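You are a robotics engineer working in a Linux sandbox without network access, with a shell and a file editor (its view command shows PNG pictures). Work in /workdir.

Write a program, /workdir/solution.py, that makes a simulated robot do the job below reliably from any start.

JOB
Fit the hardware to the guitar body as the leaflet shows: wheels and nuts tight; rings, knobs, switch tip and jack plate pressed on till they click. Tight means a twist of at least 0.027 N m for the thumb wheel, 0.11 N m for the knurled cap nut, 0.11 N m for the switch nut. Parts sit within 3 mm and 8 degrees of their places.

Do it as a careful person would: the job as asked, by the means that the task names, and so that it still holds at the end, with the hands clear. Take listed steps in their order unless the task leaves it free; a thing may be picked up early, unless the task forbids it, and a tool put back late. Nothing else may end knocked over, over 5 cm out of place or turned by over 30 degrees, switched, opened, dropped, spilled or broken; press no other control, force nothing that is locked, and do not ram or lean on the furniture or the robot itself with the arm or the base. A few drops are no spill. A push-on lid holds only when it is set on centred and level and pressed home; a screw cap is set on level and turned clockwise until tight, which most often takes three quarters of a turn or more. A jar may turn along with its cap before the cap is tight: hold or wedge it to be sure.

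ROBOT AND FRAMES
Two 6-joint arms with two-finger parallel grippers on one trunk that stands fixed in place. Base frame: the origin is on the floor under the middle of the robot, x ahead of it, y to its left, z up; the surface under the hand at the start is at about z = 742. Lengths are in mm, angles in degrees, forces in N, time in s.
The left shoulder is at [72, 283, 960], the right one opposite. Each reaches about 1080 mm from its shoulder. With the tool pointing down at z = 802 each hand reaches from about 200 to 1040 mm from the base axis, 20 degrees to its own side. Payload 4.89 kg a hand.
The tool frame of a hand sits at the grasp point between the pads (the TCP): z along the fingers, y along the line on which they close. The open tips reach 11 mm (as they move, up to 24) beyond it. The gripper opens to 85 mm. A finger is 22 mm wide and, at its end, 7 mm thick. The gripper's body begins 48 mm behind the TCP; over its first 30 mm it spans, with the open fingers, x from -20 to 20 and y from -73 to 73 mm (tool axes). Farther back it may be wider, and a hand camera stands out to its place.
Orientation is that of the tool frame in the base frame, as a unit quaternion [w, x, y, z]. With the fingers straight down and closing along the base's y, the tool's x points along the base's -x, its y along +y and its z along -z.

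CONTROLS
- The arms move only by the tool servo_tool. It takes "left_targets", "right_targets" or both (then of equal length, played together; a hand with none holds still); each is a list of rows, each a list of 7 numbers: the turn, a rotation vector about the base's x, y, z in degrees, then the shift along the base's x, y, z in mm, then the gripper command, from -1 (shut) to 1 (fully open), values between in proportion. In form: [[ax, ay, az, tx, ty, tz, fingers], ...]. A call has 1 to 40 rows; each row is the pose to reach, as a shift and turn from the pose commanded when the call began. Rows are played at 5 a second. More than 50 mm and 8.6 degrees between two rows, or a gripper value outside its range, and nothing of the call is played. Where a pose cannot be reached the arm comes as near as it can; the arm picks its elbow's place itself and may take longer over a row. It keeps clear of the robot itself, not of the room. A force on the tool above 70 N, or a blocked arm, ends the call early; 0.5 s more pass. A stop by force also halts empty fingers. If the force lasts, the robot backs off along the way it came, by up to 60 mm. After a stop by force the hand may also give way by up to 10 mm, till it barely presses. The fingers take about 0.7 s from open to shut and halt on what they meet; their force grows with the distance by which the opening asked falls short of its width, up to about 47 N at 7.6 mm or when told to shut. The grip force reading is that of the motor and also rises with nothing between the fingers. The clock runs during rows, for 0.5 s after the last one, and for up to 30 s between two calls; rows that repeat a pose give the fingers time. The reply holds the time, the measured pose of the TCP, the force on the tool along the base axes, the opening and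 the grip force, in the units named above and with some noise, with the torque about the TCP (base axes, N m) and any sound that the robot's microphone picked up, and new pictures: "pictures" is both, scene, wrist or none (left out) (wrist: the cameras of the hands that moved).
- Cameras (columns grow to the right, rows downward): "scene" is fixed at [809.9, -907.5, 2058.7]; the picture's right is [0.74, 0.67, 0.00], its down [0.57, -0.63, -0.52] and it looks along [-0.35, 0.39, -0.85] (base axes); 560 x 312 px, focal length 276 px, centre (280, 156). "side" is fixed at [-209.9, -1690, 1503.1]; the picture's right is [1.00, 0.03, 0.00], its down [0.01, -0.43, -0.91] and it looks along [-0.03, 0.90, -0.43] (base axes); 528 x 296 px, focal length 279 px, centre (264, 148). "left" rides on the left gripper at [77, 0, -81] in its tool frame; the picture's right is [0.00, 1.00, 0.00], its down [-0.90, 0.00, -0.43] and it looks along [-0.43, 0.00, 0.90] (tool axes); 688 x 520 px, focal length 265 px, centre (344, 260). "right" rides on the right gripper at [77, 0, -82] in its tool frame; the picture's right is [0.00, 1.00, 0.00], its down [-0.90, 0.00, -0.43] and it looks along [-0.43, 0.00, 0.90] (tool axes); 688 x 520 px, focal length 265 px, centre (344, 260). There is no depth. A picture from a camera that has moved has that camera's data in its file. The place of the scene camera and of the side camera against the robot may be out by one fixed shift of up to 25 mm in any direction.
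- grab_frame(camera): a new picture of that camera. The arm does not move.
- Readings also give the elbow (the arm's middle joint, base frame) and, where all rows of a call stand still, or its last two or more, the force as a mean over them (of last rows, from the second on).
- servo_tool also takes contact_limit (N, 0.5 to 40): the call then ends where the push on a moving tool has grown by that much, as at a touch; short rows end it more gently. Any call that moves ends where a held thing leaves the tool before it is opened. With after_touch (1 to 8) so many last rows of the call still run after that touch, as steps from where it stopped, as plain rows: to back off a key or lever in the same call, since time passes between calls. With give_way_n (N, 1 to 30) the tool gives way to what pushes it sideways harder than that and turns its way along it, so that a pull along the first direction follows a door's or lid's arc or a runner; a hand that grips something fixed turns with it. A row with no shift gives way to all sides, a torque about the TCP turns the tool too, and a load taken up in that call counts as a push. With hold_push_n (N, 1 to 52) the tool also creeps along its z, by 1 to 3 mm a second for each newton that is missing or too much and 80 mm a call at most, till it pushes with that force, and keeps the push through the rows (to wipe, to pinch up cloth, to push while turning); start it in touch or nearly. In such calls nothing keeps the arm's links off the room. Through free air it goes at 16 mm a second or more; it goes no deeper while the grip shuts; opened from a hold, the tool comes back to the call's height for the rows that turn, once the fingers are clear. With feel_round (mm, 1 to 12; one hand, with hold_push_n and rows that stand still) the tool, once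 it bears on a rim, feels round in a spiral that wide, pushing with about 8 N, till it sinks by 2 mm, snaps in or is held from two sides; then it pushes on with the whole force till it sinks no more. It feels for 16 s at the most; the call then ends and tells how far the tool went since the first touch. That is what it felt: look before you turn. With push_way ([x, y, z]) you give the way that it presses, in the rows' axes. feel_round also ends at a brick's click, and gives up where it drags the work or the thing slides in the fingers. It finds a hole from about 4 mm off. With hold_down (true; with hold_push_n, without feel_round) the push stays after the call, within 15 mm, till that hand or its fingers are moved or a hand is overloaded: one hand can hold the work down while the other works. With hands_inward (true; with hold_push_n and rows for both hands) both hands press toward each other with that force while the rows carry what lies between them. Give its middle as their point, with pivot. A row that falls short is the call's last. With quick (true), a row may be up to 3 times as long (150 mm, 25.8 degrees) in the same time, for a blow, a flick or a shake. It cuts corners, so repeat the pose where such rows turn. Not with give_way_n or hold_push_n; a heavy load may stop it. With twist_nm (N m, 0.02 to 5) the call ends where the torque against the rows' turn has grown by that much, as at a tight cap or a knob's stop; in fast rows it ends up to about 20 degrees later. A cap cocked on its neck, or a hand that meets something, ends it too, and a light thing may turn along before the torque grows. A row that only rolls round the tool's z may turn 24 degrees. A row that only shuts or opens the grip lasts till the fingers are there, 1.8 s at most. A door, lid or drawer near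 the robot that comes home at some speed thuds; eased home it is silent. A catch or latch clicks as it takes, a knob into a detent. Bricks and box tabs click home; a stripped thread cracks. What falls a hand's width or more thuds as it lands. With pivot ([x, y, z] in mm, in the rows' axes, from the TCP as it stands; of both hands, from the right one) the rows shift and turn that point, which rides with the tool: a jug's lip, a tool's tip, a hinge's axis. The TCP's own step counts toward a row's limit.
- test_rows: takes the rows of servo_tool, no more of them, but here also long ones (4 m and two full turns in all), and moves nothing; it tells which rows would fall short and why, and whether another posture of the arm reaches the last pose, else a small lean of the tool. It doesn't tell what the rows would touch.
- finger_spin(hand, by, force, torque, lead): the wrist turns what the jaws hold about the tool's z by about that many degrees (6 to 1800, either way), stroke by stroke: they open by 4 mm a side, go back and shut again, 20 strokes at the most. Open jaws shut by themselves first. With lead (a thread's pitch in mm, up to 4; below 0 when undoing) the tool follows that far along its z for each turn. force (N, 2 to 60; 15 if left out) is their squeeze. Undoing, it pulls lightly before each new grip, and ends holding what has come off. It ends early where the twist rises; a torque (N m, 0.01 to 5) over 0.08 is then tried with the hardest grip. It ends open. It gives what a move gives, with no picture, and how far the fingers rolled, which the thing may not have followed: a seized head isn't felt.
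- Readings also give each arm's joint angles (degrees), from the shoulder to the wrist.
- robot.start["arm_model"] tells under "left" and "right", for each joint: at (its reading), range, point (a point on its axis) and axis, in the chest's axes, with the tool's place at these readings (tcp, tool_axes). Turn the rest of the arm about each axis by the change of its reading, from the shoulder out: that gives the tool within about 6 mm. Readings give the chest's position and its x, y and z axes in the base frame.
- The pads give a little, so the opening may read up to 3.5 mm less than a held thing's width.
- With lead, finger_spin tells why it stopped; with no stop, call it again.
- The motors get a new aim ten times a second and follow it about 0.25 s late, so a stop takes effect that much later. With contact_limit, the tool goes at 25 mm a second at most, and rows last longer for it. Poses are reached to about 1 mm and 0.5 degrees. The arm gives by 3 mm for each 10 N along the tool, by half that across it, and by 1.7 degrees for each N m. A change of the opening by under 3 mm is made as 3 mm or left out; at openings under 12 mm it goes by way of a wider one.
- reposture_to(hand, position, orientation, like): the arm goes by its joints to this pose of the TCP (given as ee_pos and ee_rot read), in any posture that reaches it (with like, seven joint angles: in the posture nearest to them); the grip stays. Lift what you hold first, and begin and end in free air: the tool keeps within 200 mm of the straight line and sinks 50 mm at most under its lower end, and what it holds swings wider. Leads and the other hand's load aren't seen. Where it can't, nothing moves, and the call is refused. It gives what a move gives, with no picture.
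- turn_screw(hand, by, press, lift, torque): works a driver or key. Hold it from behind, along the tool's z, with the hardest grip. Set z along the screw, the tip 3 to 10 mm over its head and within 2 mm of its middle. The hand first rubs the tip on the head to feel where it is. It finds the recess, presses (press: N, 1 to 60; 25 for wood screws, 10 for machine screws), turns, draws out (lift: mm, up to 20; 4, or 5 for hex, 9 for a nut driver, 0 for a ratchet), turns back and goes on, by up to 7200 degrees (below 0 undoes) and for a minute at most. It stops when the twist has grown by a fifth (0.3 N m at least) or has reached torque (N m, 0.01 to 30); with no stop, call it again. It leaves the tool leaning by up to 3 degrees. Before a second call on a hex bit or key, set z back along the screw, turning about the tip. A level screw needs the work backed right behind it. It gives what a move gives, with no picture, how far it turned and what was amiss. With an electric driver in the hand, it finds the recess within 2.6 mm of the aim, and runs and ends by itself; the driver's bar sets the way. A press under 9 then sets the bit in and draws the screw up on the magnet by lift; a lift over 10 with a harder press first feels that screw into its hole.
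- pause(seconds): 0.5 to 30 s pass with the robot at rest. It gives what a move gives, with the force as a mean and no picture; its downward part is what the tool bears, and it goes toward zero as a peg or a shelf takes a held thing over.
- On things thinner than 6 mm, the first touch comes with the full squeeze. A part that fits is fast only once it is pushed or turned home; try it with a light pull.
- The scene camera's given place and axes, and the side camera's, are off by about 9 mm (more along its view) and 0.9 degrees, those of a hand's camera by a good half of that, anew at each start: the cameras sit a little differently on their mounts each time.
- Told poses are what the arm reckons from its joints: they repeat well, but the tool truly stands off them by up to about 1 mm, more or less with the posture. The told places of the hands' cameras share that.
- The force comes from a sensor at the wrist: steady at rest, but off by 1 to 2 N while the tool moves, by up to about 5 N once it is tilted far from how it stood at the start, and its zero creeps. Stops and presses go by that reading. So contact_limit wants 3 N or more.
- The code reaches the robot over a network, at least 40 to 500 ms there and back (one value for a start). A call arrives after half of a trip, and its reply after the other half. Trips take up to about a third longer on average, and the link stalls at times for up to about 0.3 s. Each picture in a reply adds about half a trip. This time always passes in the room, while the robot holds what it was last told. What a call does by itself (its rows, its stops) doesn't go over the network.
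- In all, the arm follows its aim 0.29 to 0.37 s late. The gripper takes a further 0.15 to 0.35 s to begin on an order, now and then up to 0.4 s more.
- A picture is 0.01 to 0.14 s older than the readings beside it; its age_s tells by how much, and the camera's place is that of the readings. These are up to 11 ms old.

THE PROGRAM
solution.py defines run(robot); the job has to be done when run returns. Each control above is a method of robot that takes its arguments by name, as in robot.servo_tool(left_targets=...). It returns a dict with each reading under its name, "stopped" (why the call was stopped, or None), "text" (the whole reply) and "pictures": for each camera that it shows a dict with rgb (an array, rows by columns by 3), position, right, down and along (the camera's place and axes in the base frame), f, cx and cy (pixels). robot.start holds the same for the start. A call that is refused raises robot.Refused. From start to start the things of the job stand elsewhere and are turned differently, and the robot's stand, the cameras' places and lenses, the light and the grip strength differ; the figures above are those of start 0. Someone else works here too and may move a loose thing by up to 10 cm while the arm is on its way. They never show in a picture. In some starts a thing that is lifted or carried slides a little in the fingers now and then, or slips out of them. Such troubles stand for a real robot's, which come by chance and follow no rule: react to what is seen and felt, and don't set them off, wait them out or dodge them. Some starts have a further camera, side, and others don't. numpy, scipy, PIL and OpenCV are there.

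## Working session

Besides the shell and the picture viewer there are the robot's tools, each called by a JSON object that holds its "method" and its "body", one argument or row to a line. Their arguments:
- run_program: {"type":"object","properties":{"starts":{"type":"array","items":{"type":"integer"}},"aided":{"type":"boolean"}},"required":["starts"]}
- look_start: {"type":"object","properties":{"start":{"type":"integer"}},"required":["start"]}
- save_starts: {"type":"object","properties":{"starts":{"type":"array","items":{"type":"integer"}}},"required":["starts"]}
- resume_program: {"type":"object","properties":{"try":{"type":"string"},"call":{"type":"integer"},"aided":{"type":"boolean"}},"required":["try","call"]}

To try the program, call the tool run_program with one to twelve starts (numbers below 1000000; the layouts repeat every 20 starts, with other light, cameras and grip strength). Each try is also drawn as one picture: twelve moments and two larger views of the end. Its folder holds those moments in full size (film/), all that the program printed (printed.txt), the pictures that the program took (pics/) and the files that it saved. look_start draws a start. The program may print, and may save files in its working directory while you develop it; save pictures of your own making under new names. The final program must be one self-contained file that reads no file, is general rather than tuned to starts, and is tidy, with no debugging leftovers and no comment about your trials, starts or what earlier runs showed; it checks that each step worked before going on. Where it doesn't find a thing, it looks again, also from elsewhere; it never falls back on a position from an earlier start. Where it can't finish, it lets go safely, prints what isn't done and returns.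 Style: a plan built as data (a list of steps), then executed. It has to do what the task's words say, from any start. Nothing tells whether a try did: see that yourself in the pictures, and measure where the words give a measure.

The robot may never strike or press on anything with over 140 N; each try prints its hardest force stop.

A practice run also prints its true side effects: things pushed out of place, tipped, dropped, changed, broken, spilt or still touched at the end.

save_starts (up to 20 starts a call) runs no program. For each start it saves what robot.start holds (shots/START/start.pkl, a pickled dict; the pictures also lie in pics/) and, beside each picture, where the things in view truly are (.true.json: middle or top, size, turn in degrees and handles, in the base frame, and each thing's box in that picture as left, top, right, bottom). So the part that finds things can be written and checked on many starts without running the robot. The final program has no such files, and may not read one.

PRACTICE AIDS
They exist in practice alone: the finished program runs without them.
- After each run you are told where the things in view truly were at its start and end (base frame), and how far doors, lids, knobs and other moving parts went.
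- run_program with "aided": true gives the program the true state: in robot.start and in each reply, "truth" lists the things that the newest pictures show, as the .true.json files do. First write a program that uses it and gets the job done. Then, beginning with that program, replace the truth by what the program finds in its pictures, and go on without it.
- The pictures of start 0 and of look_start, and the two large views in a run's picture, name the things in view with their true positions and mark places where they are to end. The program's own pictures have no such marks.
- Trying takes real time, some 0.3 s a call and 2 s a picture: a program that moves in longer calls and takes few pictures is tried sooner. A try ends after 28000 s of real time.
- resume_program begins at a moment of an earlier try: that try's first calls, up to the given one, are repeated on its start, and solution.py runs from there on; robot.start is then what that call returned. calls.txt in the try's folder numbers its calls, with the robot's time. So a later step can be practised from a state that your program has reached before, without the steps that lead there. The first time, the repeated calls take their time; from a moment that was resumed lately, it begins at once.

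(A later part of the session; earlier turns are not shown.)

```bash
cd /workdir; cat src/10_geometry.py src/20_catalogue.py
```

```text
"""Fits the hardware to the guitar body in the order of the leaflet.

Things are found by laying the edges of simple solid models on the hand cameras' pictures.
Lengths are in mm and angles in degrees; a pose is a 4 x 4 matrix.
"""
import functools
import itertools
from collections import namedtuple

import cv2
import numpy as np
from scipy.interpolate import CubicSpline
from scipy.optimize import least_squares
from scipy.spatial.transform import Rotation

# ---------------------------------------------------------------- poses

X, Y, Z = np.eye(3)
FINGERS_DOWN = np.diag([-1.0, 1.0, -1.0, 1.0])


def pose(rotation=None, position=(0, 0, 0)):
    out = np.eye(4)
    if rotation is not None:
        out[:3, :3] = rotation
    out[:3, 3] = position
    return out


def shift(x=0.0, y=0.0, z=0.0):
    return pose(None, (x, y, z))


def scaling(scale):
    return pose(scale * np.eye(3))


def turn(vector):
    """The pose that turns about a rotation vector."""
    return pose(cv2.Rodrigues(np.radians(np.asarray(vector, float)))[0])


def turn_between(start, end):
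    return Rotation.from_matrix(end[:3, :3] @ start[:3, :3].T).as_rotvec(degrees=True)


def nudged(start, move=(0, 0, 0), spin=(0, 0, 0)):
    """The pose moved along, and turned in its place about, the outer frame's axes."""
    return pose(turn(spin)[:3, :3] @ start[:3, :3], start[:3, 3] + move)


def inverse(frame):
    return pose(frame[:3, :3].T, -frame[:3, :3].T @ frame[:3, 3])


def apply(frame, points):
    return np.asarray(points) @ frame[:3, :3].T + frame[:3, 3]


def length(vectors):
    return np.sqrt(np.sum(np.square(vectors), axis=-1))


def unit(vectors):
    return vectors / np.maximum(length(vectors), 1e-9)[..., None]


def angle(a, b):
    return np.degrees(np.arccos(np.clip(unit(a) @ unit(b), -1, 1)))


def heading(frame):
    return np.degrees(np.arctan2(frame[1, 0] - frame[0, 1], frame[0, 0] + frame[1, 1]))


def lean(frame):
    return angle(frame[:3, 2], Z)


# ---------------------------------------------------------------- solid models

class Prism(namedtuple('Prism', 'half_x half_y corner low high x y hollow')):
    """A rounded rectangle drawn out along z: a block, a cylinder, or a hole of that form."""

    @property
    def bounds(self):
        return np.array([(self.x - self.half_x, self.y - self.half_y, self.low),
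                         (self.x + self.half_x, self.y + self.half_y, self.high)])

    def distance(self, points):
        """About how far the points lie outside (below zero: inside)."""
        dx = np.abs(points[..., 0] - self.x) - (self.half_x - self.corner)
        dy = np.abs(points[..., 1] - self.y) - (self.half_y - self.corner)
        side = (np.sqrt(np.maximum(dx, 0) ** 2 + np.maximum(dy, 0) ** 2)
                + np.minimum(np.maximum(dx, dy), 0) - self.corner)
        return np.maximum(side, np.maximum(self.low - points[..., 2], points[..., 2] - self.high))

    def rim(self, spacing):
        """Points round the cross-section, and the outward normals there."""
        core = np.array([self.half_x, self.half_y]) - self.corner
        points, normals = [], []
        signs = np.array([(1, 1), (-1, 1), (-1, -1), (1, -1), (1, 1)])
        for k in range(4):
            count = max(int(round(self.corner * np.pi / 2 / spacing)), 1 if core.max() > 0 else 3)
            around = (k + (np.arange(count) + 0.5) / count) * np.pi / 2
            out = np.c_[np.cos(around), np.sin(around)]
            points.append(core * signs[k] + self.corner * out)
            normals.append(out)
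            side = core * (signs[k + 1] - signs[k])
            count = int(round(length(side) / spacing))
            out = (signs[k] + signs[k + 1]) / 2
            points.append(core * signs[k] + self.corner * out + np.outer(np.arange(count) + 0.5, side) / max(count, 1))
            normals.append(np.tile(out, (count, 1)))
        return np.vstack(points) + (self.x, self.y), np.vstack(normals)

    @functools.lru_cache(None)
    def corners(self):
        """A few points whose hull is about the prism."""
        around = np.radians([90 * quarter + step for quarter in range(4) for step in (0.01, 22.5, 45, 67.5, 89.99)])
        out = np.c_[np.cos(around), np.sin(around)]
        ring = np.sign(out) * (self.half_x - self.corner, self.half_y - self.corner) + self.corner * out
        return np.array([(x + self.x, y + self.y, z) for x, y in ring for z in (self.low, self.high)])

    def flanks(self, eye, spacing):
        """Points on the two upright lines along which the prism is seen edge-on."""
        core = np.array([self.half_x, self.half_y]) - self.corner
        eye = eye[:2] - (self.x, self.y)
        count = int((self.high - self.low) / spacing)
        heights = self.low + (np.arange(count) + 0.5) / max(count, 1) * (self.high - self.low)
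        lines = [np.empty((0, 3))]
        for sx, sy in itertools.product((1, -1), repeat=2):
            towards = eye - core * (sx, sy)
            reach = np.hypot(*towards)
            if count and reach > self.corner + 1:
                for way in (1, -1):
                    around = np.arctan2(towards[1], towards[0]) + way * np.arccos(self.corner / reach)
                    out = np.array([np.cos(around), np.sin(around)])
                    if out[0] * sx >= 0 and out[1] * sy >= 0:
                        foot = core * (sx, sy) + self.corner * out + (self.x, self.y)
                        lines.append(np.c_[np.tile(foot, (count, 1)), heights])
        return np.vstack(lines)


def block(size_x, size_y, corner, low, high, x=0.0, y=0.0, hollow=False):
    return Prism(size_x / 2, size_y / 2, min(corner, size_x / 2, size_y / 2), low, high, x, y, hollow)


def disc(diameter, low, high, x=0.0, y=0.0, hollow=False):
    return block(diameter, diameter, diameter, low, high, x, y, hollow)


class Solid:
    """Prisms less the hollow ones, with the edges that a camera sees of them."""

    def __init__(self, prisms, scale=1.0, spacing=1.5):
        self.prisms = [Prism(*(scale * v for v in p[:7]), p.hollow) for p in prisms]
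        self.filled = [p for p in self.prisms if not p.hollow]
        self.spacing = spacing
        points, tangents, normals, facing = [], [], [], []
        for prism in self.prisms:
            rim, out = prism.rim(spacing)
            flat = np.zeros(len(rim))
            for height, way in ((prism.low, -1), (prism.high, 1)):
                points.append(np.c_[rim, flat + height])
                tangents.append(np.c_[-out[:, 1], out[:, 0], flat])
                normals.append(np.c_[out, flat] * (-1 if prism.hollow else 1))
                facing.append(flat + way)
        self.points, self.tangents, self.normals, self.facing = map(
            np.concatenate, (points, tangents, normals, facing))
        self.middle = (self.points.min(0) + self.points.max(0)) / 2
        self.radius = length(self.points - self.middle).max()

    def distance(self, points):
        out = np.min([p.distance(points) for p in self.filled], axis=0)
        for prism in self.prisms:
            if prism.hollow:
                out = np.maximum(out, -prism.distance(points))
        return out

    def hides(self, points, eye):
        """Which of the points the solid hides from the eye, all in its own frame."""
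        rays = eye - points + 1e-6
        hidden = np.zeros(len(points), bool)
        for prism in self.filled:
            crossings = (prism.bounds[:, None] - points) / rays
            enter, leave = np.maximum(crossings.min(0).max(1), 0), crossings.max(0).min(1)
            near = (leave > enter + 1e-3) & ~hidden
            if near.any():
                steps = enter[near, None] + (leave - enter)[near, None] * (0.1, 0.3, 0.5, 0.7, 0.9)
                hidden[near] = (self.distance(points[near, None] + steps[..., None] * rays[near, None]) < -0.12).any(1)
        return hidden

    def edges(self, eye):
        """Points on the edges in sight, their tangents, and which of them lie on the outline."""
        towards = eye - self.points
        wall = np.sum(towards * self.normals, axis=1) > 0
        face = towards[:, 2] * self.facing > 0
        keep = wall | face
        flanks = np.vstack([p.flanks(eye, self.spacing) for p in self.filled])
        points = np.vstack([self.points[keep], flanks])
        tangents = np.vstack([self.tangents[keep], np.tile(Z, (len(flanks), 1))])
        outline = np.r_[(wall ^ face)[keep], np.ones(len(flanks), bool)]
        keep = ~self.hides(points, eye)
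        return points[keep], tangents[keep], outline[keep]



# ---------------------------------------------------------------- the things, at scale 1

USUAL_SCALE = 0.96
BODY_OUTLINE = [
    (28.6, -163.2), (39.0, -172.2), (50.1, -184.0), (62.1, -193.7), (80.7, -198.7), (101.7, -194.3),
    (118.9, -180.2), (130.8, -158.6), (133.9, -134.7), (130.3, -109.8), (121.4, -85.8), (110.7, -60.1),
    (104.8, -38.3), (103.4, -20.7), (106.3, 0.1), (115.1, 25.3), (128.9, 52.0), (142.8, 80.8), (149.4, 105.8),
    (151.4, 129.5), (148.7, 158.7), (138.6, 180.1), (122.3, 191.1), (101.4, 195.2), (80.4, 191.3), (58.5, 182.5),
    (37.0, 176.0), (12.3, 173.3), (-12.5, 176.2), (-36.3, 183.0), (-60.0, 191.4), (-87.2, 196.3), (-111.8, 191.1),
    (-130.7, 178.2), (-144.3, 155.5), (-151.5, 126.4), (-152.5, 98.4), (-146.6, 70.4), (-133.6, 43.0),
    (-118.0, 21.3), (-106.5, 1.8), (-102.0, -18.7), (-104.0, -39.3), (-111.8, -61.9), (-116.9, -86.0),
    (-111.8, -108.7), (-99.2, -122.6), (-80.9, -129.2), (-62.3, -132.6), (-48.0, -139.1), (-37.2, -149.1),
    (-28.6, -154.2)]
NECK_POCKET = [(-28.5, -91.5), (28.5, -91.5)]
BODY_THICKNESS = 42
CAVITIES = [block(71.6, 39.6, 3.3, -16, 0, 0, 48), block(71.6, 19.6, 10, -16, 0, 0, -12),
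            block(71.6, 19.6, 10, -16, 0, 0, -66), disc(17.8, -16, 0, -86, 157)]


@functools.lru_cache(None)
def body_loops():
    """The edges of the body's top as closed chains of points: the outline, then the cavities."""
    knots = np.r_[0, np.cumsum(length(np.diff(BODY_OUTLINE, axis=0)))]
    curve = CubicSpline(knots, BODY_OUTLINE)(np.arange(0, knots[-1], 3))
    corners = np.array([BODY_OUTLINE[-1], *NECK_POCKET, BODY_OUTLINE[0]])
    pocket = [np.linspace(a, b, 20, endpoint=False) for a, b in zip(corners, corners[1:])]
    loops = [np.vstack([curve, *pocket])] + [cavity.rim(1.5)[0] for cavity in CAVITIES]
    return [np.c_[loop, np.zeros(len(loop))] for loop in loops]


def pins(places, *steps):
    """Stepped pins, each step a (diameter, top), standing at the places."""
    lows = [0] + [top for _, top in steps]
    return [[disc(diameter, low, top, x, y) for (diameter, top), low in zip(steps, lows)] for x, y in places]


STUDS, POSTS, SWITCH = [(-41, 137), (41, 137)], [(-37, 95), (37, 95)], (-79, -78)
INNER_POTS, OUTER_POTS = [(-88, 98), (-88, 50)], [(-122, 122), (-124, 74)]
BODY_PINS = (pins(STUDS, (13.5, 3.5), (7.4, 18)) + pins(POSTS, (7.3, 2), (3.3, 16.6))
             + pins(INNER_POTS + OUTER_POTS, (11, 2), (5.7, 14.1))
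             + pins([SWITCH], (10.1, 7.9), (5.5, 14), (3.2, 22.2)))


class BodyModel:
    """The edges of the guitar body's top and of the pins that stand on it."""

    def __init__(self, scale=1.0):
        self.points = scale * np.vstack(body_loops())
        self.tangents = unit(np.vstack([np.roll(loop, -1, 0) - np.roll(loop, 1, 0) for loop in body_loops()]))
        self.pins = [Solid(pin, scale, 2) for pin in BODY_PINS]

    def edges(self, eye):
        own = self.points, self.tangents, np.ones(len(self.points), bool)
        return [np.concatenate(column) for column in zip(own, *(pin.edges(eye) for pin in self.pins))]


BOARD = block(340, 850, 8, -14, 0)

# The furniture keeps its size. It is given from the board's middle, with heights above the table.
TABLE = block(555, 940, 1, -1, 0, 62)
EASEL_BASE = block(170, 440, 1, 0, 50, 256)
LEAFLET = [block(10, 440, 1, 50, 67 + 17 * k, 175 + 10 * k) for k in range(18)]
NEIGHBOURS = [block(450, 300, 1, 0, 45, -160, 635), block(240, 320, 1, 0, 90, 200, 637)]

# across:  the width between the pads, which close along the part's x
# tips:    how high above the part's foot the fingertips are to be
# turns:   in how many turns about its z the part looks the same (0: in all)
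# rests:   the turns about its y in which it can lie
# shade:   1 for a light part, -1 for a dark one, 0 for one that mirrors
# rack:    what it is kept on, from the part's foot
# marks:   what tells its top from its foot where the form doesn't
Kind = namedtuple('Kind', 'name prisms across tips turns rests shade rack marks', defaults=[(), ()])


def poles(*rows):
    return [disc(4, 26, 26.1, x, 10.4 * (k - 2.5)) for x in rows for k in range(6)]


def rails(width, apart):
    return [block(width, 6, 1, -7, 0, 0, y) for y in (-apart / 2, apart / 2)]


def peg(foot, pin, height):
    return [disc(foot, -7, 0), disc(pin, 0, height)]


NARROW_PICKUP = [block(18, 70, 9, 0, 7.5), block(18, 70, 9, 7.5, 25.7)]

TAILPIECE = Kind('tailpiece', [block(18, 99, 9, 0, 6.6), block(14, 60, 3, 6.6, 12.3),
                               disc(8.7, 0, 6.6, 0, -41, True), disc(8.7, 0, 6.6, 0, 41, True)],
                 18, 1, 2, (0, 90, 180), 0, rails(26, 44))
WHEEL = Kind('thumb wheel', [disc(16.1, 0, 5), disc(4.3, 0, 5, hollow=True)], 16.6, 0.3, 0, (0, 90), 0, peg(10, 3.3, 4))
BRIDGE = Kind('bridge', [block(12, 85, 4, 0, 8), block(3.3, 61, 0.5, 8, 11.5),
                         disc(4.8, 0, 8, 0, -37, True), disc(4.8, 0, 8, 0, 37, True)],
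              12, 1, 2, (0, 90, 140), 0, rails(20, 44))
CAP_NUT = Kind('cap nut', [disc(14.7, 0, 13.7), disc(8.4, 0, 10, hollow=True)],
               15.2, 7.5, 0, (0, 90, 180), 0, peg(12, 7, 8))
SILVER_PICKUP = Kind('silver pickup', [block(38, 70, 2.5, 0, 7.5), block(37.6, 69.6, 2.5, 7.5, 25.7)],
                     38, 18.5, 2, (0, 90, 180), 0, marks=poles(-9.5, 9.5))
BLACK_PICKUP = Kind('black pickup', NARROW_PICKUP, 18, 18.5, 2, (0, 90, 180), -1, marks=poles(0))
WHITE_PICKUP = BLACK_PICKUP._replace(name='white pickup', shade=1)
WIDE_RING = Kind('wide ring', [block(50, 90, 5, 0, 5), block(39.7, 71.6, 3.3, 0, 5, hollow=True)],
                 50, 1.3, 2, (0,), 1, rails(58, 80))
NARROW_RING = Kind('narrow ring', [block(30, 90, 5, 0, 5), block(19.6, 71.6, 10, 0, 5, hollow=True)],
                   30, 1.3, 2, (0,), 1, rails(38, 80))
JACK_PLATE = Kind('jack plate', [block(34, 34, 4, 14.5, 16.2), disc(16, 0, 14.5), disc(11, 16.2, 18.6),
                                 disc(6.4, 12, 18.6, hollow=True)], 34, 10.5, 4, (0, 58, 168), 0, [disc(25.6, -1.5, 14.5)])
WASHER = Kind('switch washer', [disc(33.6, 0, 1.6), disc(12.4, 0, 1.6, hollow=True)],
              34, -1.3, 0, (0,), 1, peg(24, 11, 5))
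SWITCH_NUT = Kind('switch nut', [disc(18.2, 0, 5.8), disc(12.3, 0, 5.8, hollow=True)],
                  18.7, 1.8, 0, (0, 90), 0, peg(15, 11, 5))
SWITCH_TIP = Kind('switch tip', [disc(9.3, 0, 12.6), disc(7.6, 12.6, 15), disc(4, 0, 8, hollow=True)],
                  9.8, 3, 0, (0, 90), 0, peg(8, 3, 6))
CREAM_KNOB = Kind('cream knob', [disc(21.2, 0, 14.4), disc(7, 0, 11, hollow=True)],
                  21.4, 3, 0, (0, 90, 180), 1, peg(14, 5.7, 8))
BLACK_KNOB = CREAM_KNOB._replace(name='black knob', shade=-1)
```

```bash
cd /workdir; cat src/30_arm.py src/40_view.py
```

```text
# ---------------------------------------------------------------- the arms

OPEN, SHUT = 85.0, 0.0


class Trouble(Exception):
    """Something did not go as it should."""


def tip_depth(width):
    """How far the fingertips reach beyond the TCP at this opening."""
    return np.sqrt(57.15 ** 2 - (width / 2 - 5.3) ** 2) - 33.05


def hand_pieces(width):
    """The corners of the convex pieces that make up the gripper, in the tool's frame."""
    gap, tip = width / 2, tip_depth(width)
    finger = [(11, [(gap, tip), (gap + 7, tip), (gap + 7, tip - 38), (gap, tip - 38)]),
              (7.5, [(gap + 7, tip - 3), (gap + 14, tip - 11), (gap + 18, tip - 42), (gap + 7, tip - 42)]),
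              (18, [(gap + 1, tip - 45), (gap + 7, tip - 42), (gap + 15, tip - 46), (24, -78), (4, -78)]),
              (14, [(gap + 7, tip - 43), (gap + 30, tip - 45), (73, -88 - gap / 3), (30, -95)])]
    palm = [(20, 20, -52), (32, 22, -70), (38, 36, -88)]
    pieces = [[(x, side * y, z) for x in (-half, half) for y, z in shape] for half, shape in finger for side in (1, -1)]
    pieces.append([(sx * x, sy * y, z) for sx in (1, -1) for sy in (1, -1) for x, y, z in palm])
    return [np.array(piece, float) for piece in pieces]


@functools.lru_cache(None)
def hand_points(width):
    """Points all over the gripper and its camera, in the tool's frame."""
    camera = np.array(list(itertools.product((50, 102), (-23, 23), (-118, -68))), float)
    flange = np.array(list(itertools.product((-38, 38), (-38, 38), (-200, -95))), float)
    points = [np.linspace(a, b, 7) for piece in hand_pieces(width) + [camera, flange]
              for a, b in itertools.combinations(piece, 2)]
    return np.unique(np.vstack(points).round(1), axis=0)


class Arm:
    """One arm: what it last read, what it can reach, its moves, and the part it holds with its pose in the hand."""

    BALL = 58 * unit(np.array([p for p in itertools.product((-1, 0, 1), repeat=3) if any(p)], float))

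    def __init__(self, robot, side):
        self.robot, self.side = robot, side
        model = robot.start['arm_model'][side]
        joints, across = np.array(model['point']), np.array(model['axis'][1])
        self.base = joints[0] + robot.start['chest position']
        self.offset = (joints[6] - joints[0]) @ across
        self.span = length(np.cross(joints[[3, 4]] - joints[[1, 3]], across)).sum()
        self.wrist, self.hand = np.abs(model['axis'][5:] @ (model['tcp'] - joints[5]))
        self.mount = np.eye(4)
        self.part, self.hold, self.heard = None, None, ''
        self.read(robot.start)
        self.aim, self.readings = self.tool, 1
        self.fingers = min(self.width, OPEN)

    def read(self, reply):
        w, x, y, z = reply[self.side + '_ee_rot']
        self.tool = pose(Rotation.from_quat([x, y, z, w]).as_matrix(), reply[self.side + '_ee_pos'])
        self.force = np.array(reply[self.side + '_force'])
        self.moment = np.array(reply[self.side + '_moment'])
        self.width = reply[self.side + '_gripper_width']
        self.stopped = reply['stopped']
        self.heard += str(reply.get('heard') or '')
        note('read', self, reply)  # dev

    def posture(self, tool):
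        """For a pose of the tool: the wrist's three joints, and the angle of the last."""
        last = tool[:3, 3] - self.hand * tool[:3, 2]
        x, y, _ = last - self.base
        bearing = np.arctan2(y, x) - np.arcsin(self.offset / max(np.hypot(x, y), 200))
        across = np.array([-np.sin(bearing), np.cos(bearing), 0])
        link = unit(np.cross(tool[:3, 2], across))
        middle = last - self.wrist * link
        roll = np.degrees(np.arctan2(link @ tool[:3, 1], -link @ tool[:3, 0]))
        return np.array([middle - self.offset * across, middle, last]), roll

    def slack(self, tool):
        """About how many mm the pose lies inside the arm's reach."""
        joints, roll = self.posture(tool)
        first = joints[0] - self.base
        inner = length(first[:2]) + 0.55 * min(first[2], 160) - 165
        return min(self.span - 6 - length(first), inner, 10 * (168 - abs(roll)))

    def body_points(self, tool, width):
        wrist = self.posture(tool)[0][:, None] + self.BALL
        return np.vstack([apply(tool, hand_points(round(width))), *wrist])

    def turning(self, start, end, count):
        """Orientations from start to end, the way round that the last joint allows."""
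        axis = np.cross(start[:3, 2], end[:3, 2])
        swing = unit(axis) * angle(start[:3, 2], end[:3, 2])
        twist = heading(inverse(turn(swing) @ start) @ end)
        twist += 360 * round((self.posture(end)[1] - self.posture(start)[1] - twist) / 360)
        count = max(count, int((abs(twist) + length(swing)) / 8) + 1)
        return [turn(swing * t) @ start @ turn(Z * twist * t) for t in np.linspace(0, 1, count + 1)]

    def follow(self, path, stride=40.0, rest=0, **options):
        """Moves through the poses and rests some rows at the last; tells why it stopped early, if it did."""
        poses = []
        for start, end in zip([self.aim, *path], path):
            move, spin = end[:3, 3] - start[:3, 3], turn_between(start, end)
            count = int(max(length(move) / stride, length(spin) / 8.3)) + 1
            poses += [nudged(start, move * k / count, spin * k / count) for k in range(1, count + 1)]
        poses += poses[-1:] * rest
        while poses:
            rows = []
            for target in poses[:40]:
                spin = turn_between(self.aim, target)
                if length(spin) > 160 or rows and length(spin - rows[-1][:3]) > 8.5:
                    break
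                rows.append([*spin, *(target - self.aim)[:3, 3], 2 * self.fingers / OPEN - 1])
            self.read(self.robot.servo_tool(**{self.side + '_targets': np.round(rows, 4).tolist()}, **options))
            self.track(poses[len(rows) - 1], options)
            self.check_grip()
            poses = [] if self.stopped else poses[len(rows):]
        return self.stopped

    def track(self, target, options):
        """Keeps up with the commanded pose, which the rows count from and the readings scatter around."""
        if 'hold_push_n' in options:
            target = nudged(target, Z * (self.tool[2, 3] - 0.3 * self.force[2] - target[2, 3]))
            self.aim = nudged(target, (self.tool - target)[:3, 3] * (1, 1, 0)) if 'feel_round' in options else target
            self.readings = 1
            return
        move, spin = (self.tool - target)[:3, 3], turn_between(target, self.tool)
        self.readings = 1 if self.stopped or length(move) > 2 or length(spin) > 1.5 else min(self.readings + 1, 8)
        self.aim = nudged(target, move / self.readings, spin / self.readings)

    def check_grip(self):
        if self.part and ('left the tool' in (self.stopped or '') or self.width < 5):
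            part, self.part = self.part, None
            part.last_seen = apply(self.tool @ self.hold, part.shape.middle)
            raise Trouble(f'the {part.name} slipped out of the hand')

    def move_by(self, move, **options):
        return self.follow([nudged(self.aim, move)], **options)

    def set_fingers(self, width):
        self.fingers = float(np.clip(width, SHUT, OPEN))
        self.follow([self.aim], rest=2)

    def push_down(self, force, **options):
        self.follow([self.aim], rest=7, hold_push_n=force, push_way=[0, 0, -1], **options)

    def spin(self, by, torque, lead):
        """Turns what is between the jaws clockwise; tells how far, and whether the twist rose to the torque."""
        reply = self.robot.finger_spin(hand=self.side, by=by, force=18, torque=torque, lead=lead)
        self.read(reply)
        self.aim, self.readings, self.fingers = self.tool, 1, self.width
        return reply.get('fingers rolled', 0), 'twist' in (self.stopped or '')

    def look(self):
        return View(self.robot.grab_frame(camera=self.side)['pictures'][self.side], self)


# ---------------------------------------------------------------- pictures

EDGE_CONTRAST, FAINT_CONTRAST = 12, 5


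class View:
    """A picture with the place of its camera."""

    def __init__(self, picture, arm=None):
        axes = np.transpose([picture['right'], picture['down'], picture['along']])
        self.told = pose(Rotation.from_matrix(axes).as_matrix(), picture['position'])
        self.focal, self.centre = picture['f'], np.array([picture['cx'], picture['cy']]) - 0.5
        self.rgb = np.asarray(picture['rgb'], np.uint8)
        self.arm = arm
        self.hand = [apply(arm.tool, piece) for piece in hand_pieces(arm.width)] if arm else []
        self.remount(arm.mount if arm else np.eye(4))
        note('view', self, picture)  # dev

    def remount(self, mount, margin=3):
        """Corrects the camera's place, and marks which pixels the gripper leaves free."""
        self.camera = self.told @ mount
        self.eye = self.camera[:3, 3]
        free = np.pad(np.ones(np.subtract(self.rgb.shape[:2], 2), np.uint8), 1)
        for piece in self.hand:
            self.paint(free, piece, 0)
        self.free = cv2.erode(free, np.ones((2 * margin + 1,) * 2, np.uint8))
        self.overlook([])

    def overlook(self, things):
        """Leaves open to a search only those free pixels that show none of these known things."""
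        known = np.zeros_like(self.free)
        for corners in things:
            self.paint(known, corners, 1)
        self.open, self.fields = self.free & ~cv2.dilate(known, np.ones((5, 5), np.uint8)), {}

    def project(self, points):
        local = (points - self.eye) @ self.camera[:3, :3]
        return local[..., :2] * (self.focal / np.maximum(local[..., 2:], 1)) + self.centre

    def paint(self, image, corners, value):
        cv2.fillConvexPoly(image, cv2.convexHull(np.rint(self.project(corners)).astype(np.int32)), value)

    def smooth(self):
        """The picture with its grain evened out and its dark tones spread."""
        return 16 * np.sqrt(cv2.GaussianBlur(self.rgb.astype(np.float32), (0, 0), 0.7) + 12)

    def field(self, blur):
        """For each pixel: the doubled direction of the edges near it (two layers), its lightness, and if it is open."""
        if blur not in self.fields:
            self.fields.clear()
            directions = cv2.GaussianBlur(self.ridges * self.open[..., None], (0, 0), blur) * (3.8 * blur)
            lightness = np.clip((cv2.cvtColor(self.rgb, cv2.COLOR_RGB2GRAY) - np.float32(95)) / 35, -1, 1)
            self.fields[blur] = np.dstack([directions, lightness, self.open]) * self.open[..., None]
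        return self.fields[blur]

    def ridges(self):
        """The picture's edges, one pixel thin, as vectors at twice the angle of their normals."""
        dx, dy = (cv2.Sobel(self.smooth, -1, *order, scale=1 / 8) for order in ((1, 0), (0, 1)))
        doubled = np.dstack([np.sum(dx * dx - dy * dy, 2), np.sum(2 * dx * dy, 2)])
        power = length(doubled)
        normal = np.arctan2(doubled[..., 1], doubled[..., 0]) / 2
        pixels = np.dstack(np.indices(power.shape, np.float32)[::-1])
        beside = [cv2.remap(power, pixels + way * np.dstack([np.cos(normal), np.sin(normal)]), None, cv2.INTER_LINEAR)
                  for way in (1, -1)]
        crest = (power >= np.maximum(*beside)) * self.free
        return doubled * (crest / (power + FAINT_CONTRAST ** 2))[..., None]

    def seek(self, points, tangents, reach):
        """Looks across the model's edges for edges in the picture, about that many pixels far.

        Gives each point's pixel, the direction across, the offset found, and how well it is borne out.
        """
        pixels = self.project(points)
        along = unit(self.project(points + 0.1 * tangents) - pixels)
        across = along[:, ::-1] * (-1, 1)
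        steps = np.arange(-np.ceil(2.5 * reach) - 1, np.ceil(2.5 * reach) + 1.1, 0.5)
        lines = pixels[:, None] + across[:, None] * steps[:, None]
        profile = sum(sample(self.smooth, lines + k * along[:, None]) for k in (-0.8, 0.8)) / 2
        slope = length(profile[:, 2:] - profile[:, :-2])
        before, here, after = slope[:, :-2], slope[:, 1:-1], slope[:, 2:]
        peak = (here > before) & (here >= after)
        offsets = steps[2:-2] + peak * 0.25 * (before - after) / np.minimum(before + after - 2 * here, -1e-6)
        weights = peak * here ** 2 / (here ** 2 + EDGE_CONTRAST ** 2) * np.exp(-0.5 * (offsets / reach) ** 2)
        total = weights.sum(1)
        return pixels, across, (weights * offsets).sum(1) / np.maximum(total, 1e-9), weights.max(1)


def sample(image, pixels, how=cv2.INTER_LINEAR):
    """The image's values at the pixels (column, row), zero outside."""
    flat = np.asarray(pixels, np.float32).reshape(-1, 2)
    padded = np.zeros((len(flat) // 256 + 1, 256, 2), np.float32)
    padded.reshape(-1, 2)[:len(flat)] = flat
    values = cv2.remap(image, padded, None, how).reshape(-1, *image.shape[2:])
    return values[:len(flat)].reshape(*np.shape(pixels)[:-1], *image.shape[2:])


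def grid(xs, ys, z):
    """Points on a level plane; rows run along y and columns along x."""
    return np.stack(np.broadcast_arrays(xs[None], ys[:, None], z), axis=-1)


def spot_body(views, around, reach, cell, yaws, scales):
    """Matches the body's outline to the blue-green in the views: its likeness, pose and seeming scale."""
    points = grid(*(np.arange(-reach, reach, cell) + around[k] for k in (0, 1)), around[2])
    votes, seen = 0, 0
    for view in views:
        red, green, blue = cv2.split(cv2.blur(view.rgb, (3, 3)).astype(np.float32))
        teal = (np.minimum(green, blue) - red) / (np.minimum(green, blue) + red + 15)
        pixels = view.project(points)
        votes += sample(np.clip((teal - 0.1) * 10, -1, 1) * view.free, pixels)
        seen += sample(view.free, pixels)
    votes /= np.maximum(seen, 1)
    half = int(230 / cell)
    found = []
    for yaw, scale in itertools.product(yaws, scales):
        outline, *holes = [np.rint(apply(turn(Z * yaw), loop)[:, :2] * scale / cell + half).astype(np.int32)
                           for loop in body_loops()]
        shape = cv2.fillPoly(np.zeros((2 * half + 1,) * 2, np.float32), [outline, *holes], 1)
        band = np.ones((2 * round(15 / cell) + 1,) * 2, np.uint8)
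        pattern = 2 * shape - cv2.dilate(shape, band) - 0.7 * cv2.erode(shape, band)
        _, likeness, _, (column, row) = cv2.minMaxLoc(cv2.filter2D(votes, -1, pattern / np.abs(pattern).sum()))
        found.append((likeness, shift(*points[row, column]) @ turn(Z * yaw), scale))
    return max(found, key=lambda match: match[0])


def in_sight(model, frame, view, relief):
    """The model's edge points and tangents that the view shows with the model at that pose."""
    points, tangents, _ = model.edges(apply(np.linalg.inv(frame), view.eye))
    shown = sample(view.free, view.project(apply(frame, points)), cv2.INTER_NEAREST) > 0
    if relief:
        shown &= ~relief.hides(apply(frame, points), view.eye)
    return points[shown], tangents[shown]


def align(model, views, placing, spread, reaches, values=None, relief=None):
    """Lays the model's edges on those in the views, seeking them ever more narrowly.

    placing(values, view) is the model's pose for some values, and spread tells how far each may lie from zero.
    Gives the best values, and for each view how well each of its edge points is borne out.
    """
    values = np.zeros(len(spread)) if values is None else values
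    for count, reach in enumerate(reaches):
        if count % 4 == 0:
            sights = [in_sight(model, placing(values, view), view, relief) for view in views]
        stiffness = np.diag(np.asarray(spread, float) ** -2)
        pull = -stiffness @ values
        supports = []
        for view, (points, tangents) in zip(views, sights):
            frame = placing(values, view)
            pixels, across, offsets, support = view.seek(apply(frame, points), tangents @ frame[:3, :3].T, reach)
            moved = [view.project(apply(placing(values + step, view), points)) for step in 1e-4 * np.eye(len(values))]
            slopes = np.sum((moved - pixels) * across, axis=2) / 1e-4
            weights = support / (support + 0.3) / (2 * reach ** 2)
            stiffness += (slopes * weights) @ slopes.T
            pull += (slopes * weights) @ offsets
            supports.append(support)
        values = values + np.linalg.solve(stiffness, pull)
    return values, supports
```

```bash
cd /workdir; cat src/45_calibrate.py src/50_search.py src/55_relief.py src/60_bench.py
```

```text
def calibrate(views, body):
    """From views all round the body: its pose, its scale, each camera's true seat, and how well all agrees."""
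    sides = sorted({view.arm.side for view in views})
    spread = np.array([30, 30, 15, 0.05, 0.05, 10, 0.06] + [8, 8, 8, 1.5, 1.5, 1.5] * len(sides))

    def mount(values, side):
        return nudged(np.eye(4), *values[7 + 6 * sides.index(side):][:6].reshape(2, 3))

    def placing(values, view):
        correction = view.camera @ inverse(view.told @ mount(values, view.arm.side))
        return correction @ nudged(body, values[:3], values[3:6]) @ scaling(USUAL_SCALE + values[6])

    marks, spotted = body_loops()[0][::12], []
    for view in views:
        view.remount(np.eye(4), 25)
        _, frame, scale = spot_body([view], body[:3, 3], 260, 4, heading(body) + np.arange(-10, 11, 2.5),
                                    np.arange(0.8, 1.15, 0.04))
        pixels = view.project(apply(frame, scale * marks))
        spotted.append((view, pixels, sample(view.free, pixels)[:, None] / 15))

    def misfits(values):
        gaps = [weight * (view.project(apply(placing(values, view), marks)) - pixels) for view, pixels, weight in spotted]
        return np.r_[np.ravel(gaps), values / spread]

    values = least_squares(misfits, np.zeros(len(spread)), x_scale=spread, loss='soft_l1', max_nfev=12).x
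    note('coarse', values)  # dev
    for reaches in ((9, 9, 7, 7, 5, 5, 4, 3), (3, 2, 2, 1.5, 1.5, 1, 1, 0.8)):
        values, supports = align(BodyModel(), views, placing, spread, reaches, values)
        for view in views:
            view.remount(mount(values, view.arm.side))
    note('calibrated', values, np.array([support.mean() for support in supports]))  # dev
    return (nudged(body, values[:3], values[3:6]), USUAL_SCALE + values[6],
            {side: mount(values, side) for side in sides}, min(support.mean() for support in supports))


# ---------------------------------------------------------------- finding loose parts

RANDOM = np.random.default_rng(0)


class Shape(Solid):
    """A kind of part at its present size."""

    def __init__(self, kind, scale):
        super().__init__(kind.prisms, scale)
        self.kind, self.across, self.tips = kind, kind.across * scale, kind.tips * scale
        self.marks = kind.marks and Solid(kind.marks, scale)
        self.hull = np.vstack([prism.corners() for prism in self.filled[:3]])
        self.thickness = np.ptp(self.hull, axis=0).min()
        self.skin = np.array([(x, y, z) for prism in self.filled for x, y in prism.rim(1.5)[0]
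                              for z in np.linspace(prism.low, prism.high, 5)])
        inside = RANDOM.uniform(self.hull.min(0), self.hull.max(0), (400, 3))
        self.core = inside[(self.distance(inside) < -0.3) & (inside[:, 2] > self.middle[2])][:12]

    def aspects(self):
        """Directions all round the part, and for each some edge points and tangents seen from there."""
        height = np.linspace(-1, 1, 120)
        around = np.arange(120) * np.pi * (3 - np.sqrt(5))
        ways = np.c_[np.sqrt(1 - height ** 2)[:, None] * np.c_[np.cos(around), np.sin(around)], height]
        table = []
        for way in ways:
            points, tangents, outline = self.edges(self.middle + 200 * way)
            share = np.cumsum(1 + outline)
            chosen = np.searchsorted(share, (np.arange(64) + 0.5) / 64 * share[-1])
            table.append(np.vstack([points[chosen] - self.middle, self.core - self.middle, tangents[chosen]]))
        return ways, np.array(table, np.float32).transpose(0, 2, 1).copy()

    def likeness(self, views, relief, turns, middles, blur):
        """How well the views bear out the part at many poses, each a rotation and the place of its middle."""
        ways, table = self.aspects
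        total, weight = np.zeros((2, len(middles)))
        for view in views:
            seen = np.flatnonzero(sample(view.free, view.project(middles)) & ~relief.hides(middles + 3 * Z, view.eye))
            towards = np.einsum('nij,ni->nj', turns[seen], view.eye - middles[seen])
            local = (view.camera[:3, :3].T @ turns[seen]).astype(np.float32) @ table[np.argmax(towards @ ways.T, 1)]
            local[:, :, :-64] += ((middles[seen] - view.eye) @ view.camera[:3, :3])[..., None]
            plane = local[:, :2, :-64] / np.maximum(local[:, 2:, :-64], 1)
            pixels = plane.transpose(0, 2, 1) * view.focal + view.centre.astype(np.float32)
            dx, dy = (local[:, :2, -64:] - plane[..., :64] * local[:, 2:, -64:]).transpose(1, 0, 2)
            field = sample(view.field(blur), pixels)
            doubled = np.array([dy * dy - dx * dx, -2 * dx * dy]) / (dx * dx + dy * dy + 1e-3)
            match = np.clip(field[:, :64, 0] * doubled[0] + field[:, :64, 1] * doubled[1], -0.2, 1)
            one_sided = np.hypot(*np.mean((match - match.mean(1)[:, None]) * doubled, axis=2))
            shown = field[:, :64, 3].mean(1)
            wrong_shade = np.maximum(0.5 - self.kind.shade * field[:, 64:, 2].mean(1), 0) * abs(self.kind.shade)
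            total[seen] += match.mean(1) - 0.6 * one_sided - 0.25 * wrong_shade * shown
            weight[seen] += shown
        return total / (weight + 0.5)

    def search(self, views, relief, spots):
        """Poses in which the part may lie about the spots, with their likeness, the best first."""
        count = int(np.clip(len(spots) * 40, 4000, 80000))
        middles = spots[RANDOM.integers(len(spots), size=count)] + RANDOM.uniform(-3, 3, (count, 3))
        lies = np.c_[RANDOM.choice((0, *self.kind.rests), count), RANDOM.uniform(0, 360, count)]
        ground, normals = relief.footing(middles, RANDOM.random(count) < 0.5)
        turns = (Rotation.from_rotvec(np.cross(Z, normals)) * Rotation.from_euler('yz', lies, degrees=True)).as_matrix()
        middles[:, 2] = ground - np.min(np.einsum('nij,ni->nj', turns, normals) @ (self.hull - self.middle)[::3].T, 1)
        scores = np.concatenate([self.likeness(views, relief, turns[k:k + 2000], middles[k:k + 2000], 3.5)
                                 for k in range(0, count, 2000)])
        for keep, blur, step in ((150, 3.5, 2.5), (80, 2, 1.8), (60, 2, 1.4), (40, 2, 1), (30, 1, 0.8), (20, 1, 0.5)):
            chosen = self.distinct(turns, middles, scores, keep)
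            turns, middles = turns[chosen], middles[chosen]
            for _ in range(2):
                moves, spins = RANDOM.normal(0, step, (2, len(chosen), 24, 3)) * (np.arange(24) > 0)[:, None]
                turns = Rotation.from_rotvec(spins.reshape(-1, 3) / 22).as_matrix() @ np.repeat(turns, 24, 0)
                middles = (middles[:, None] + moves).reshape(-1, 3)
                scores = self.likeness(views, relief, turns, middles, blur) - self.unrest(relief, turns, middles)
                best = scores.reshape(-1, 24).argmax(1) + 24 * np.arange(len(chosen))
                turns, middles, scores = turns[best], middles[best], scores[best]
        return [(scores[k], pose(turns[k], middles[k]) @ shift(*-self.middle))
                for k in self.distinct(turns, middles, scores, 6)]

    def unrest(self, relief, turns, middles):
        """A penalty for poses in which the part would float, sink in or lie askew."""
        corners = middles[:, None] + (self.hull - self.middle)[::3] * 0.9 @ turns.transpose(0, 2, 1)
        gap = np.min(corners[..., 2] - relief.ground(corners), axis=1) - 1
        leans = np.degrees(np.arccos(np.clip(turns[:, 2, 2], -1, 1)))
        askew = np.abs(leans[:, None] - self.kind.rests).min(1)
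        return 0.01 * np.maximum(np.abs(gap) - 2, 0) + 0.001 * askew

    def distinct(self, turns, middles, scores, count):
        """The indices of the best poses, leaving out those that are much like a better one."""
        order, chosen = np.argsort(-scores)[:3000], []
        while len(order) and len(chosen) < count:
            chosen.append(order[0])
            agreement = np.sum(turns[order] * turns[order[0]], axis=1)
            alike = (length(middles[order] - middles[order[0]]) < 6) & (agreement[:, 2] > 0.93)
            order = order[~(alike & ((np.abs(agreement[:, 1]) > 0.96) | (self.kind.turns == 0)))]
        return chosen

    def score(self, views, relief, frame):
        middle = apply(frame, self.middle)
        return self.likeness(views, relief, frame[None, :3, :3], middle[None], 1)[0]

    def moved(self, frame, move=(0, 0, 0), spin=(0, 0, 0)):
        """The pose moved, and turned about the part's middle."""
        return nudged(frame @ shift(*self.middle), move, spin) @ shift(*-self.middle)

    def polish(self, views, relief, frame):
        """The nearest pose that fits the views' edges; it is level, or on its side, if it is nearly so."""
        for reaches in ((3, 2, 2, 1.5), (1.5, 1, 1, 0.8)):
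            askew = lean(frame) - 90 * round(lean(frame) / 90)
            square = self.moved(frame, spin=askew * unit(np.cross(frame[:3, 2], Z)))
            frame, tilt = (square, 0.01) if length(apply(square - frame, self.hull)).max() < 2.5 else (frame, 6)
            values, _ = align(self, views, lambda values, view: self.moved(frame, values[:3], values[3:]),
                              (2, 2, 2, tilt, tilt, 4), reaches, relief=relief)
            frame = self.moved(frame, values[:3], values[3:])
        return frame

    def right_way_up(self, views, relief, frame):
        """How clearly the marks of the part's top show, and the pose, turned over if they show on its foot."""
        def evidence(frame):
            facing = [view for view in views if angle(view.eye - apply(frame, self.marks.middle), frame[:3, 2]) < 75]
            sights = [in_sight(self.marks, frame, view, relief) for view in facing]
            supports = [view.seek(apply(frame, points), tangents @ frame[:3, :3].T, 1)[3]
                        for view, (points, tangents) in zip(facing, sights)]
            return sum(np.sum(support - 0.25) for support in supports) / (sum(map(len, supports)) + 20)

        if not self.marks:
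            return 0, frame
        both = frame, self.moved(frame, spin=180 * frame[:3, 1])
        return max(((evidence(frame), frame) for frame in both), key=lambda way: way[0])


class Relief:
    """The heights of the bench and of the things on it, each given by its corners, on a grid of 1 mm."""

    def __init__(self, board, body, scale, things):
        self.frame = shift(350, 650) @ inverse(board)
        table = board @ shift(z=BOARD.low * scale)
        self.floor = np.full((1300, 800), table[2, 3], np.float32)
        self.raise_to(self.floor, [apply(board, BOARD.corners() * scale), apply(table, EASEL_BASE.corners())])
        loops = [self.cells(apply(body, loop * scale)) for loop in body_loops()]
        cv2.fillPoly(self.floor, [loops[0][:-59]], body[2, 3] + CAVITIES[0].low * scale)
        cv2.fillPoly(self.floor, loops, body[2, 3])
        self.above_parts = body[2, 3] + 35
        self.widened = {0: self.floor.copy()}
        self.raise_to(self.widened[0], things + [apply(table, prism.corners()) for prism in LEAFLET + NEIGHBOURS])

    def raise_to(self, heights, things):
        for corners in sorted(things, key=lambda corners: corners[:, 2].max()):
            cv2.fillConvexPoly(heights, cv2.convexHull(self.cells(corners)), corners[:, 2].max())

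    def cells(self, points):
        return np.rint(points @ self.frame[:2, :3].T + self.frame[:2, 3]).astype(np.int32)

    def read(self, heights, points):
        cells = self.cells(points)
        return heights[np.clip(cells[..., 1], 0, 1299), np.clip(cells[..., 0], 0, 799)]

    def ground(self, points):
        """The height of the table, board or body under each point."""
        return self.read(self.floor, points)

    def footing(self, points, astride):
        """The height and normal of what a part would lie on; where astride, it leans across steps."""
        around = np.array([self.ground(points + 14 * way) for way in (X, Y, -X, -Y)])
        slopes = np.clip((around[2:] - around[:2]).T / 34, -0.6, 0.6) * astride[:, None]
        heights = np.where(astride, (around.min(0) + around.max(0)) / 2, self.ground(points))
        return heights, unit(np.c_[slopes, np.ones(len(points))])

    def height(self, points, margin=0):
        """The greatest height within the margin round each point."""
        if margin not in self.widened:
            form = cv2.MORPH_ELLIPSE if margin < 8 else cv2.MORPH_RECT
            self.widened[margin] = cv2.dilate(self.widened[0], cv2.getStructuringElement(form, (2 * margin + 1,) * 2))
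        return self.read(self.widened[margin], points)

    def clearance(self, points, margin):
        return np.min(points[..., 2] - self.height(points, margin), axis=-1)

    def room(self, points, margin):
        """How far the points could sink and keep the margin; from tall things they keep a wider one."""
        high = points[:, 2] > self.above_parts
        wider = self.height(points, 20 if margin > 1 else 8)
        return np.min(points[:, 2] - np.where(high, wider, self.height(points, margin)))

    def hides(self, points, eye):
        steps = np.array([0.03, 0.06, 0.1, 0.15, 0.2, 0.27, 0.4, 0.6])[:, None]
        return self.clearance(points[:, None] + steps * (eye - points)[:, None], 0) < 0


# ---------------------------------------------------------------- the bench

class Part:
    """A part of the plan: its pose if that is known, where it was last seen, and whether it is fitted."""

    def __init__(self, step, shape, home):
        self.step, self.shape, self.name = step, shape, step.kind.name
        self.put(home)
        self.pose, self.fitted = home if step.kind.rack else None, False

    def put(self, frame):
        self.pose, self.last_seen = frame, apply(frame, self.shape.middle)


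class Bench:
    """What is known of the bench, and the hands' ways over it."""

    def __init__(self, robot):
        self.robot = robot
        self.arms = [Arm(robot, side) for side in ('right', 'left')]
        self.workers, self.parts = [], []
        self.scale, self.body, self.board = USUAL_SCALE, None, None

    def set_body(self, body, scale):
        """Takes the body, as it lies at the start, for the measure of the whole bench."""
        self.body, self.scale = body, scale
        self.board = shift(*body[:3, 3]) @ turn(Z * heading(body)) @ shift(-0.4, 4 * scale, -BODY_THICKNESS * scale)

    def home(self, step):
        """The pose of the step's part where it is kept."""
        return self.board @ shift(*self.scale * np.array([*step.home, -min([0] + [p.low for p in step.kind.rack])]))

    def is_racked(self, part):
        return bool(part.step.kind.rack) and length((part.pose - self.home(part.step))[:3, 3]) < 5

    def place(self, step, height):
        """The pose of the step's part over its place on the body, with its foot at that height."""
        return self.body @ shift(*self.scale * np.array([*step.place, height])) @ turn(90 * Z)

    def misfit(self, part):
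        """How far the part is beside its place and above its seat, and by how much it is turned from it."""
        local = inverse(self.place(part.step, part.step.seat)) @ part.pose
        period = 360 / (part.step.kind.turns or 360)
        return length(local[:2, 3]), local[2, 3], max(lean(local), abs((heading(local) + period / 2) % period - period / 2))

    def things(self, without=None):
        """The corners of the pins, racks and known parts, leaving out one part and whatever it is threaded on."""
        solids = [(self.body @ scaling(self.scale), pin) for pin in BODY_PINS]
        for part in self.parts:
            solids.append((self.home(part.step) @ scaling(self.scale), part.step.kind.rack))
            if part.pose is not None and part is not without:
                solids.append((part.pose, part.shape.filled))
        things = [apply(frame, prism.corners()) for frame, prisms in solids for prism in prisms]
        return [thing for thing in things if not without or length((thing.mean(0) - without.last_seen)[:2]) > 3]

    def landmarks(self):
        """The corners of all that a search might mistake for a part."""
        return self.things() + [apply(self.body, self.scale * body_loops()[-1])]

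    def relief(self, without=None):
        return Relief(self.board, self.body, self.scale, self.things(without))

    def pitfalls(self, points):
        """How many of the points lie over a cavity or the table's edge, where a part that slipped would be lost."""
        on_body, on_table = (apply(inverse(frame), points) * (1, 1, 0) - Z for frame in (self.body, self.board))
        over_cavity = np.min([cavity.distance(on_body / self.scale) for cavity in CAVITIES], axis=0) < 22
        over_edge = np.any(np.abs(on_table[:, :2] - (TABLE.x, 0)) > (TABLE.half_x - 35, TABLE.half_y - 35), axis=1)
        return np.sum(over_cavity | over_edge)

    def route(self, arm, goal, margin):
        """Poses that lead the hand to the goal, over or round whatever stands on the way."""
        relief = self.relief()
        start, end = arm.aim[:3, 3], goal[:3, 3]
        load = apply(arm.hold, arm.part.shape.points) if arm.part else np.empty((0, 3))
        width = max(arm.width, arm.fingers)
        best = (np.inf, None)
        for bulge in (0, 50, -50, 100, -100, 160, -160, 240, -240):
            distance = np.hypot(length(end - start), 2.2 * bulge)
            if distance > best[0]:
                break
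            turns = arm.turning(arm.aim, goal, int(distance / (1.5 * margin + 6)) + 1)
            share = np.linspace(0, 1, len(turns))[:, None]
            line = start + share * (end - start) + bulge * np.sin(np.pi * share) * unit(np.cross(Z, end - start))
            path = [pose(frame[:3, :3], point) for frame, point in zip(turns, line)]
            rise = [margin - relief.room(np.vstack([arm.body_points(tool, width), apply(tool, load)]), margin)
                    for tool in path]
            apart = np.abs(np.subtract.outer(*[np.arange(len(path))] * 2))
            rise = np.max(np.maximum(rise - 25 * np.maximum(apart - 1, 0), 0), axis=1)
            path = [nudged(tool, Z * up) for tool, up in zip(path, rise)]
            cost = length(np.diff([start, *(tool[:3, 3] for tool in path), end], axis=0)).sum()
            cost += 50 * self.pitfalls(line) if arm.part else 0
            if cost < best[0] and min(map(arm.slack, path)) > min(arm.slack(arm.aim), 0) - 5:
                best = cost, path[:1] * (2 if rise[0] else 0) + path[1:] + (path[-1:] + [goal]) * bool(rise[-1])
        if best[1] is None:
            raise Trouble(f'the {arm.side} hand has no way there')
        return best[1]

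    def travel(self, arm, goal, margin=20):
        for other in self.arms:
            if other is not arm:
                self.park(other)
        if arm.follow(self.route(arm, goal, margin), 20 if arm.part else 40, rest=2):
            raise Trouble(f'the {arm.side} hand was stopped on its way: {arm.stopped}')

    def park(self, arm):
        """Takes the hand out of the way, above the bench's front corner on its side."""
        goal = pose(FINGERS_DOWN[:3, :3], apply(self.board, (-200, 520 if arm.side == 'left' else -520, 300)))
        if length((goal - arm.aim)[:3, 3]) > 40:
            arm.follow(self.route(arm, goal, 20))

    def vantage(self, arm, point, height, roll, tilt=0, leeway=150):
        """A free pose of the hand about that high over the point, or None."""
        relief = self.relief()
        offsets = grid(*[np.arange(-leeway, leeway + 1, 25)] * 2, 0).reshape(-1, 3)
        for offset in sorted(offsets[length(offsets) <= leeway], key=length):
            tool = shift(*(point + offset + Z * height)) @ FINGERS_DOWN
            tool = tool @ turn(Z * (roll - arm.posture(tool)[1])) @ shift(z=height) @ turn(X * tilt) @ shift(z=-height)
            if arm.slack(tool) > 10 and relief.room(arm.body_points(tool, OPEN), 20) > 20:
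                return tool
        return None

    def views(self, arm, point, stances):
        """Pictures of the point from those stances, each a height, a roll and perhaps a tilt, that the arm reaches."""
        views = []
        for stance in stances:
            tool = self.vantage(arm, point, *stance)
            if tool is not None:
                arm.fingers = OPEN
                self.travel(arm, tool)
                views.append(arm.look())
        return views

    def nearest_worker(self, point):
        return min(self.workers, key=lambda arm: length(point - arm.base))
```

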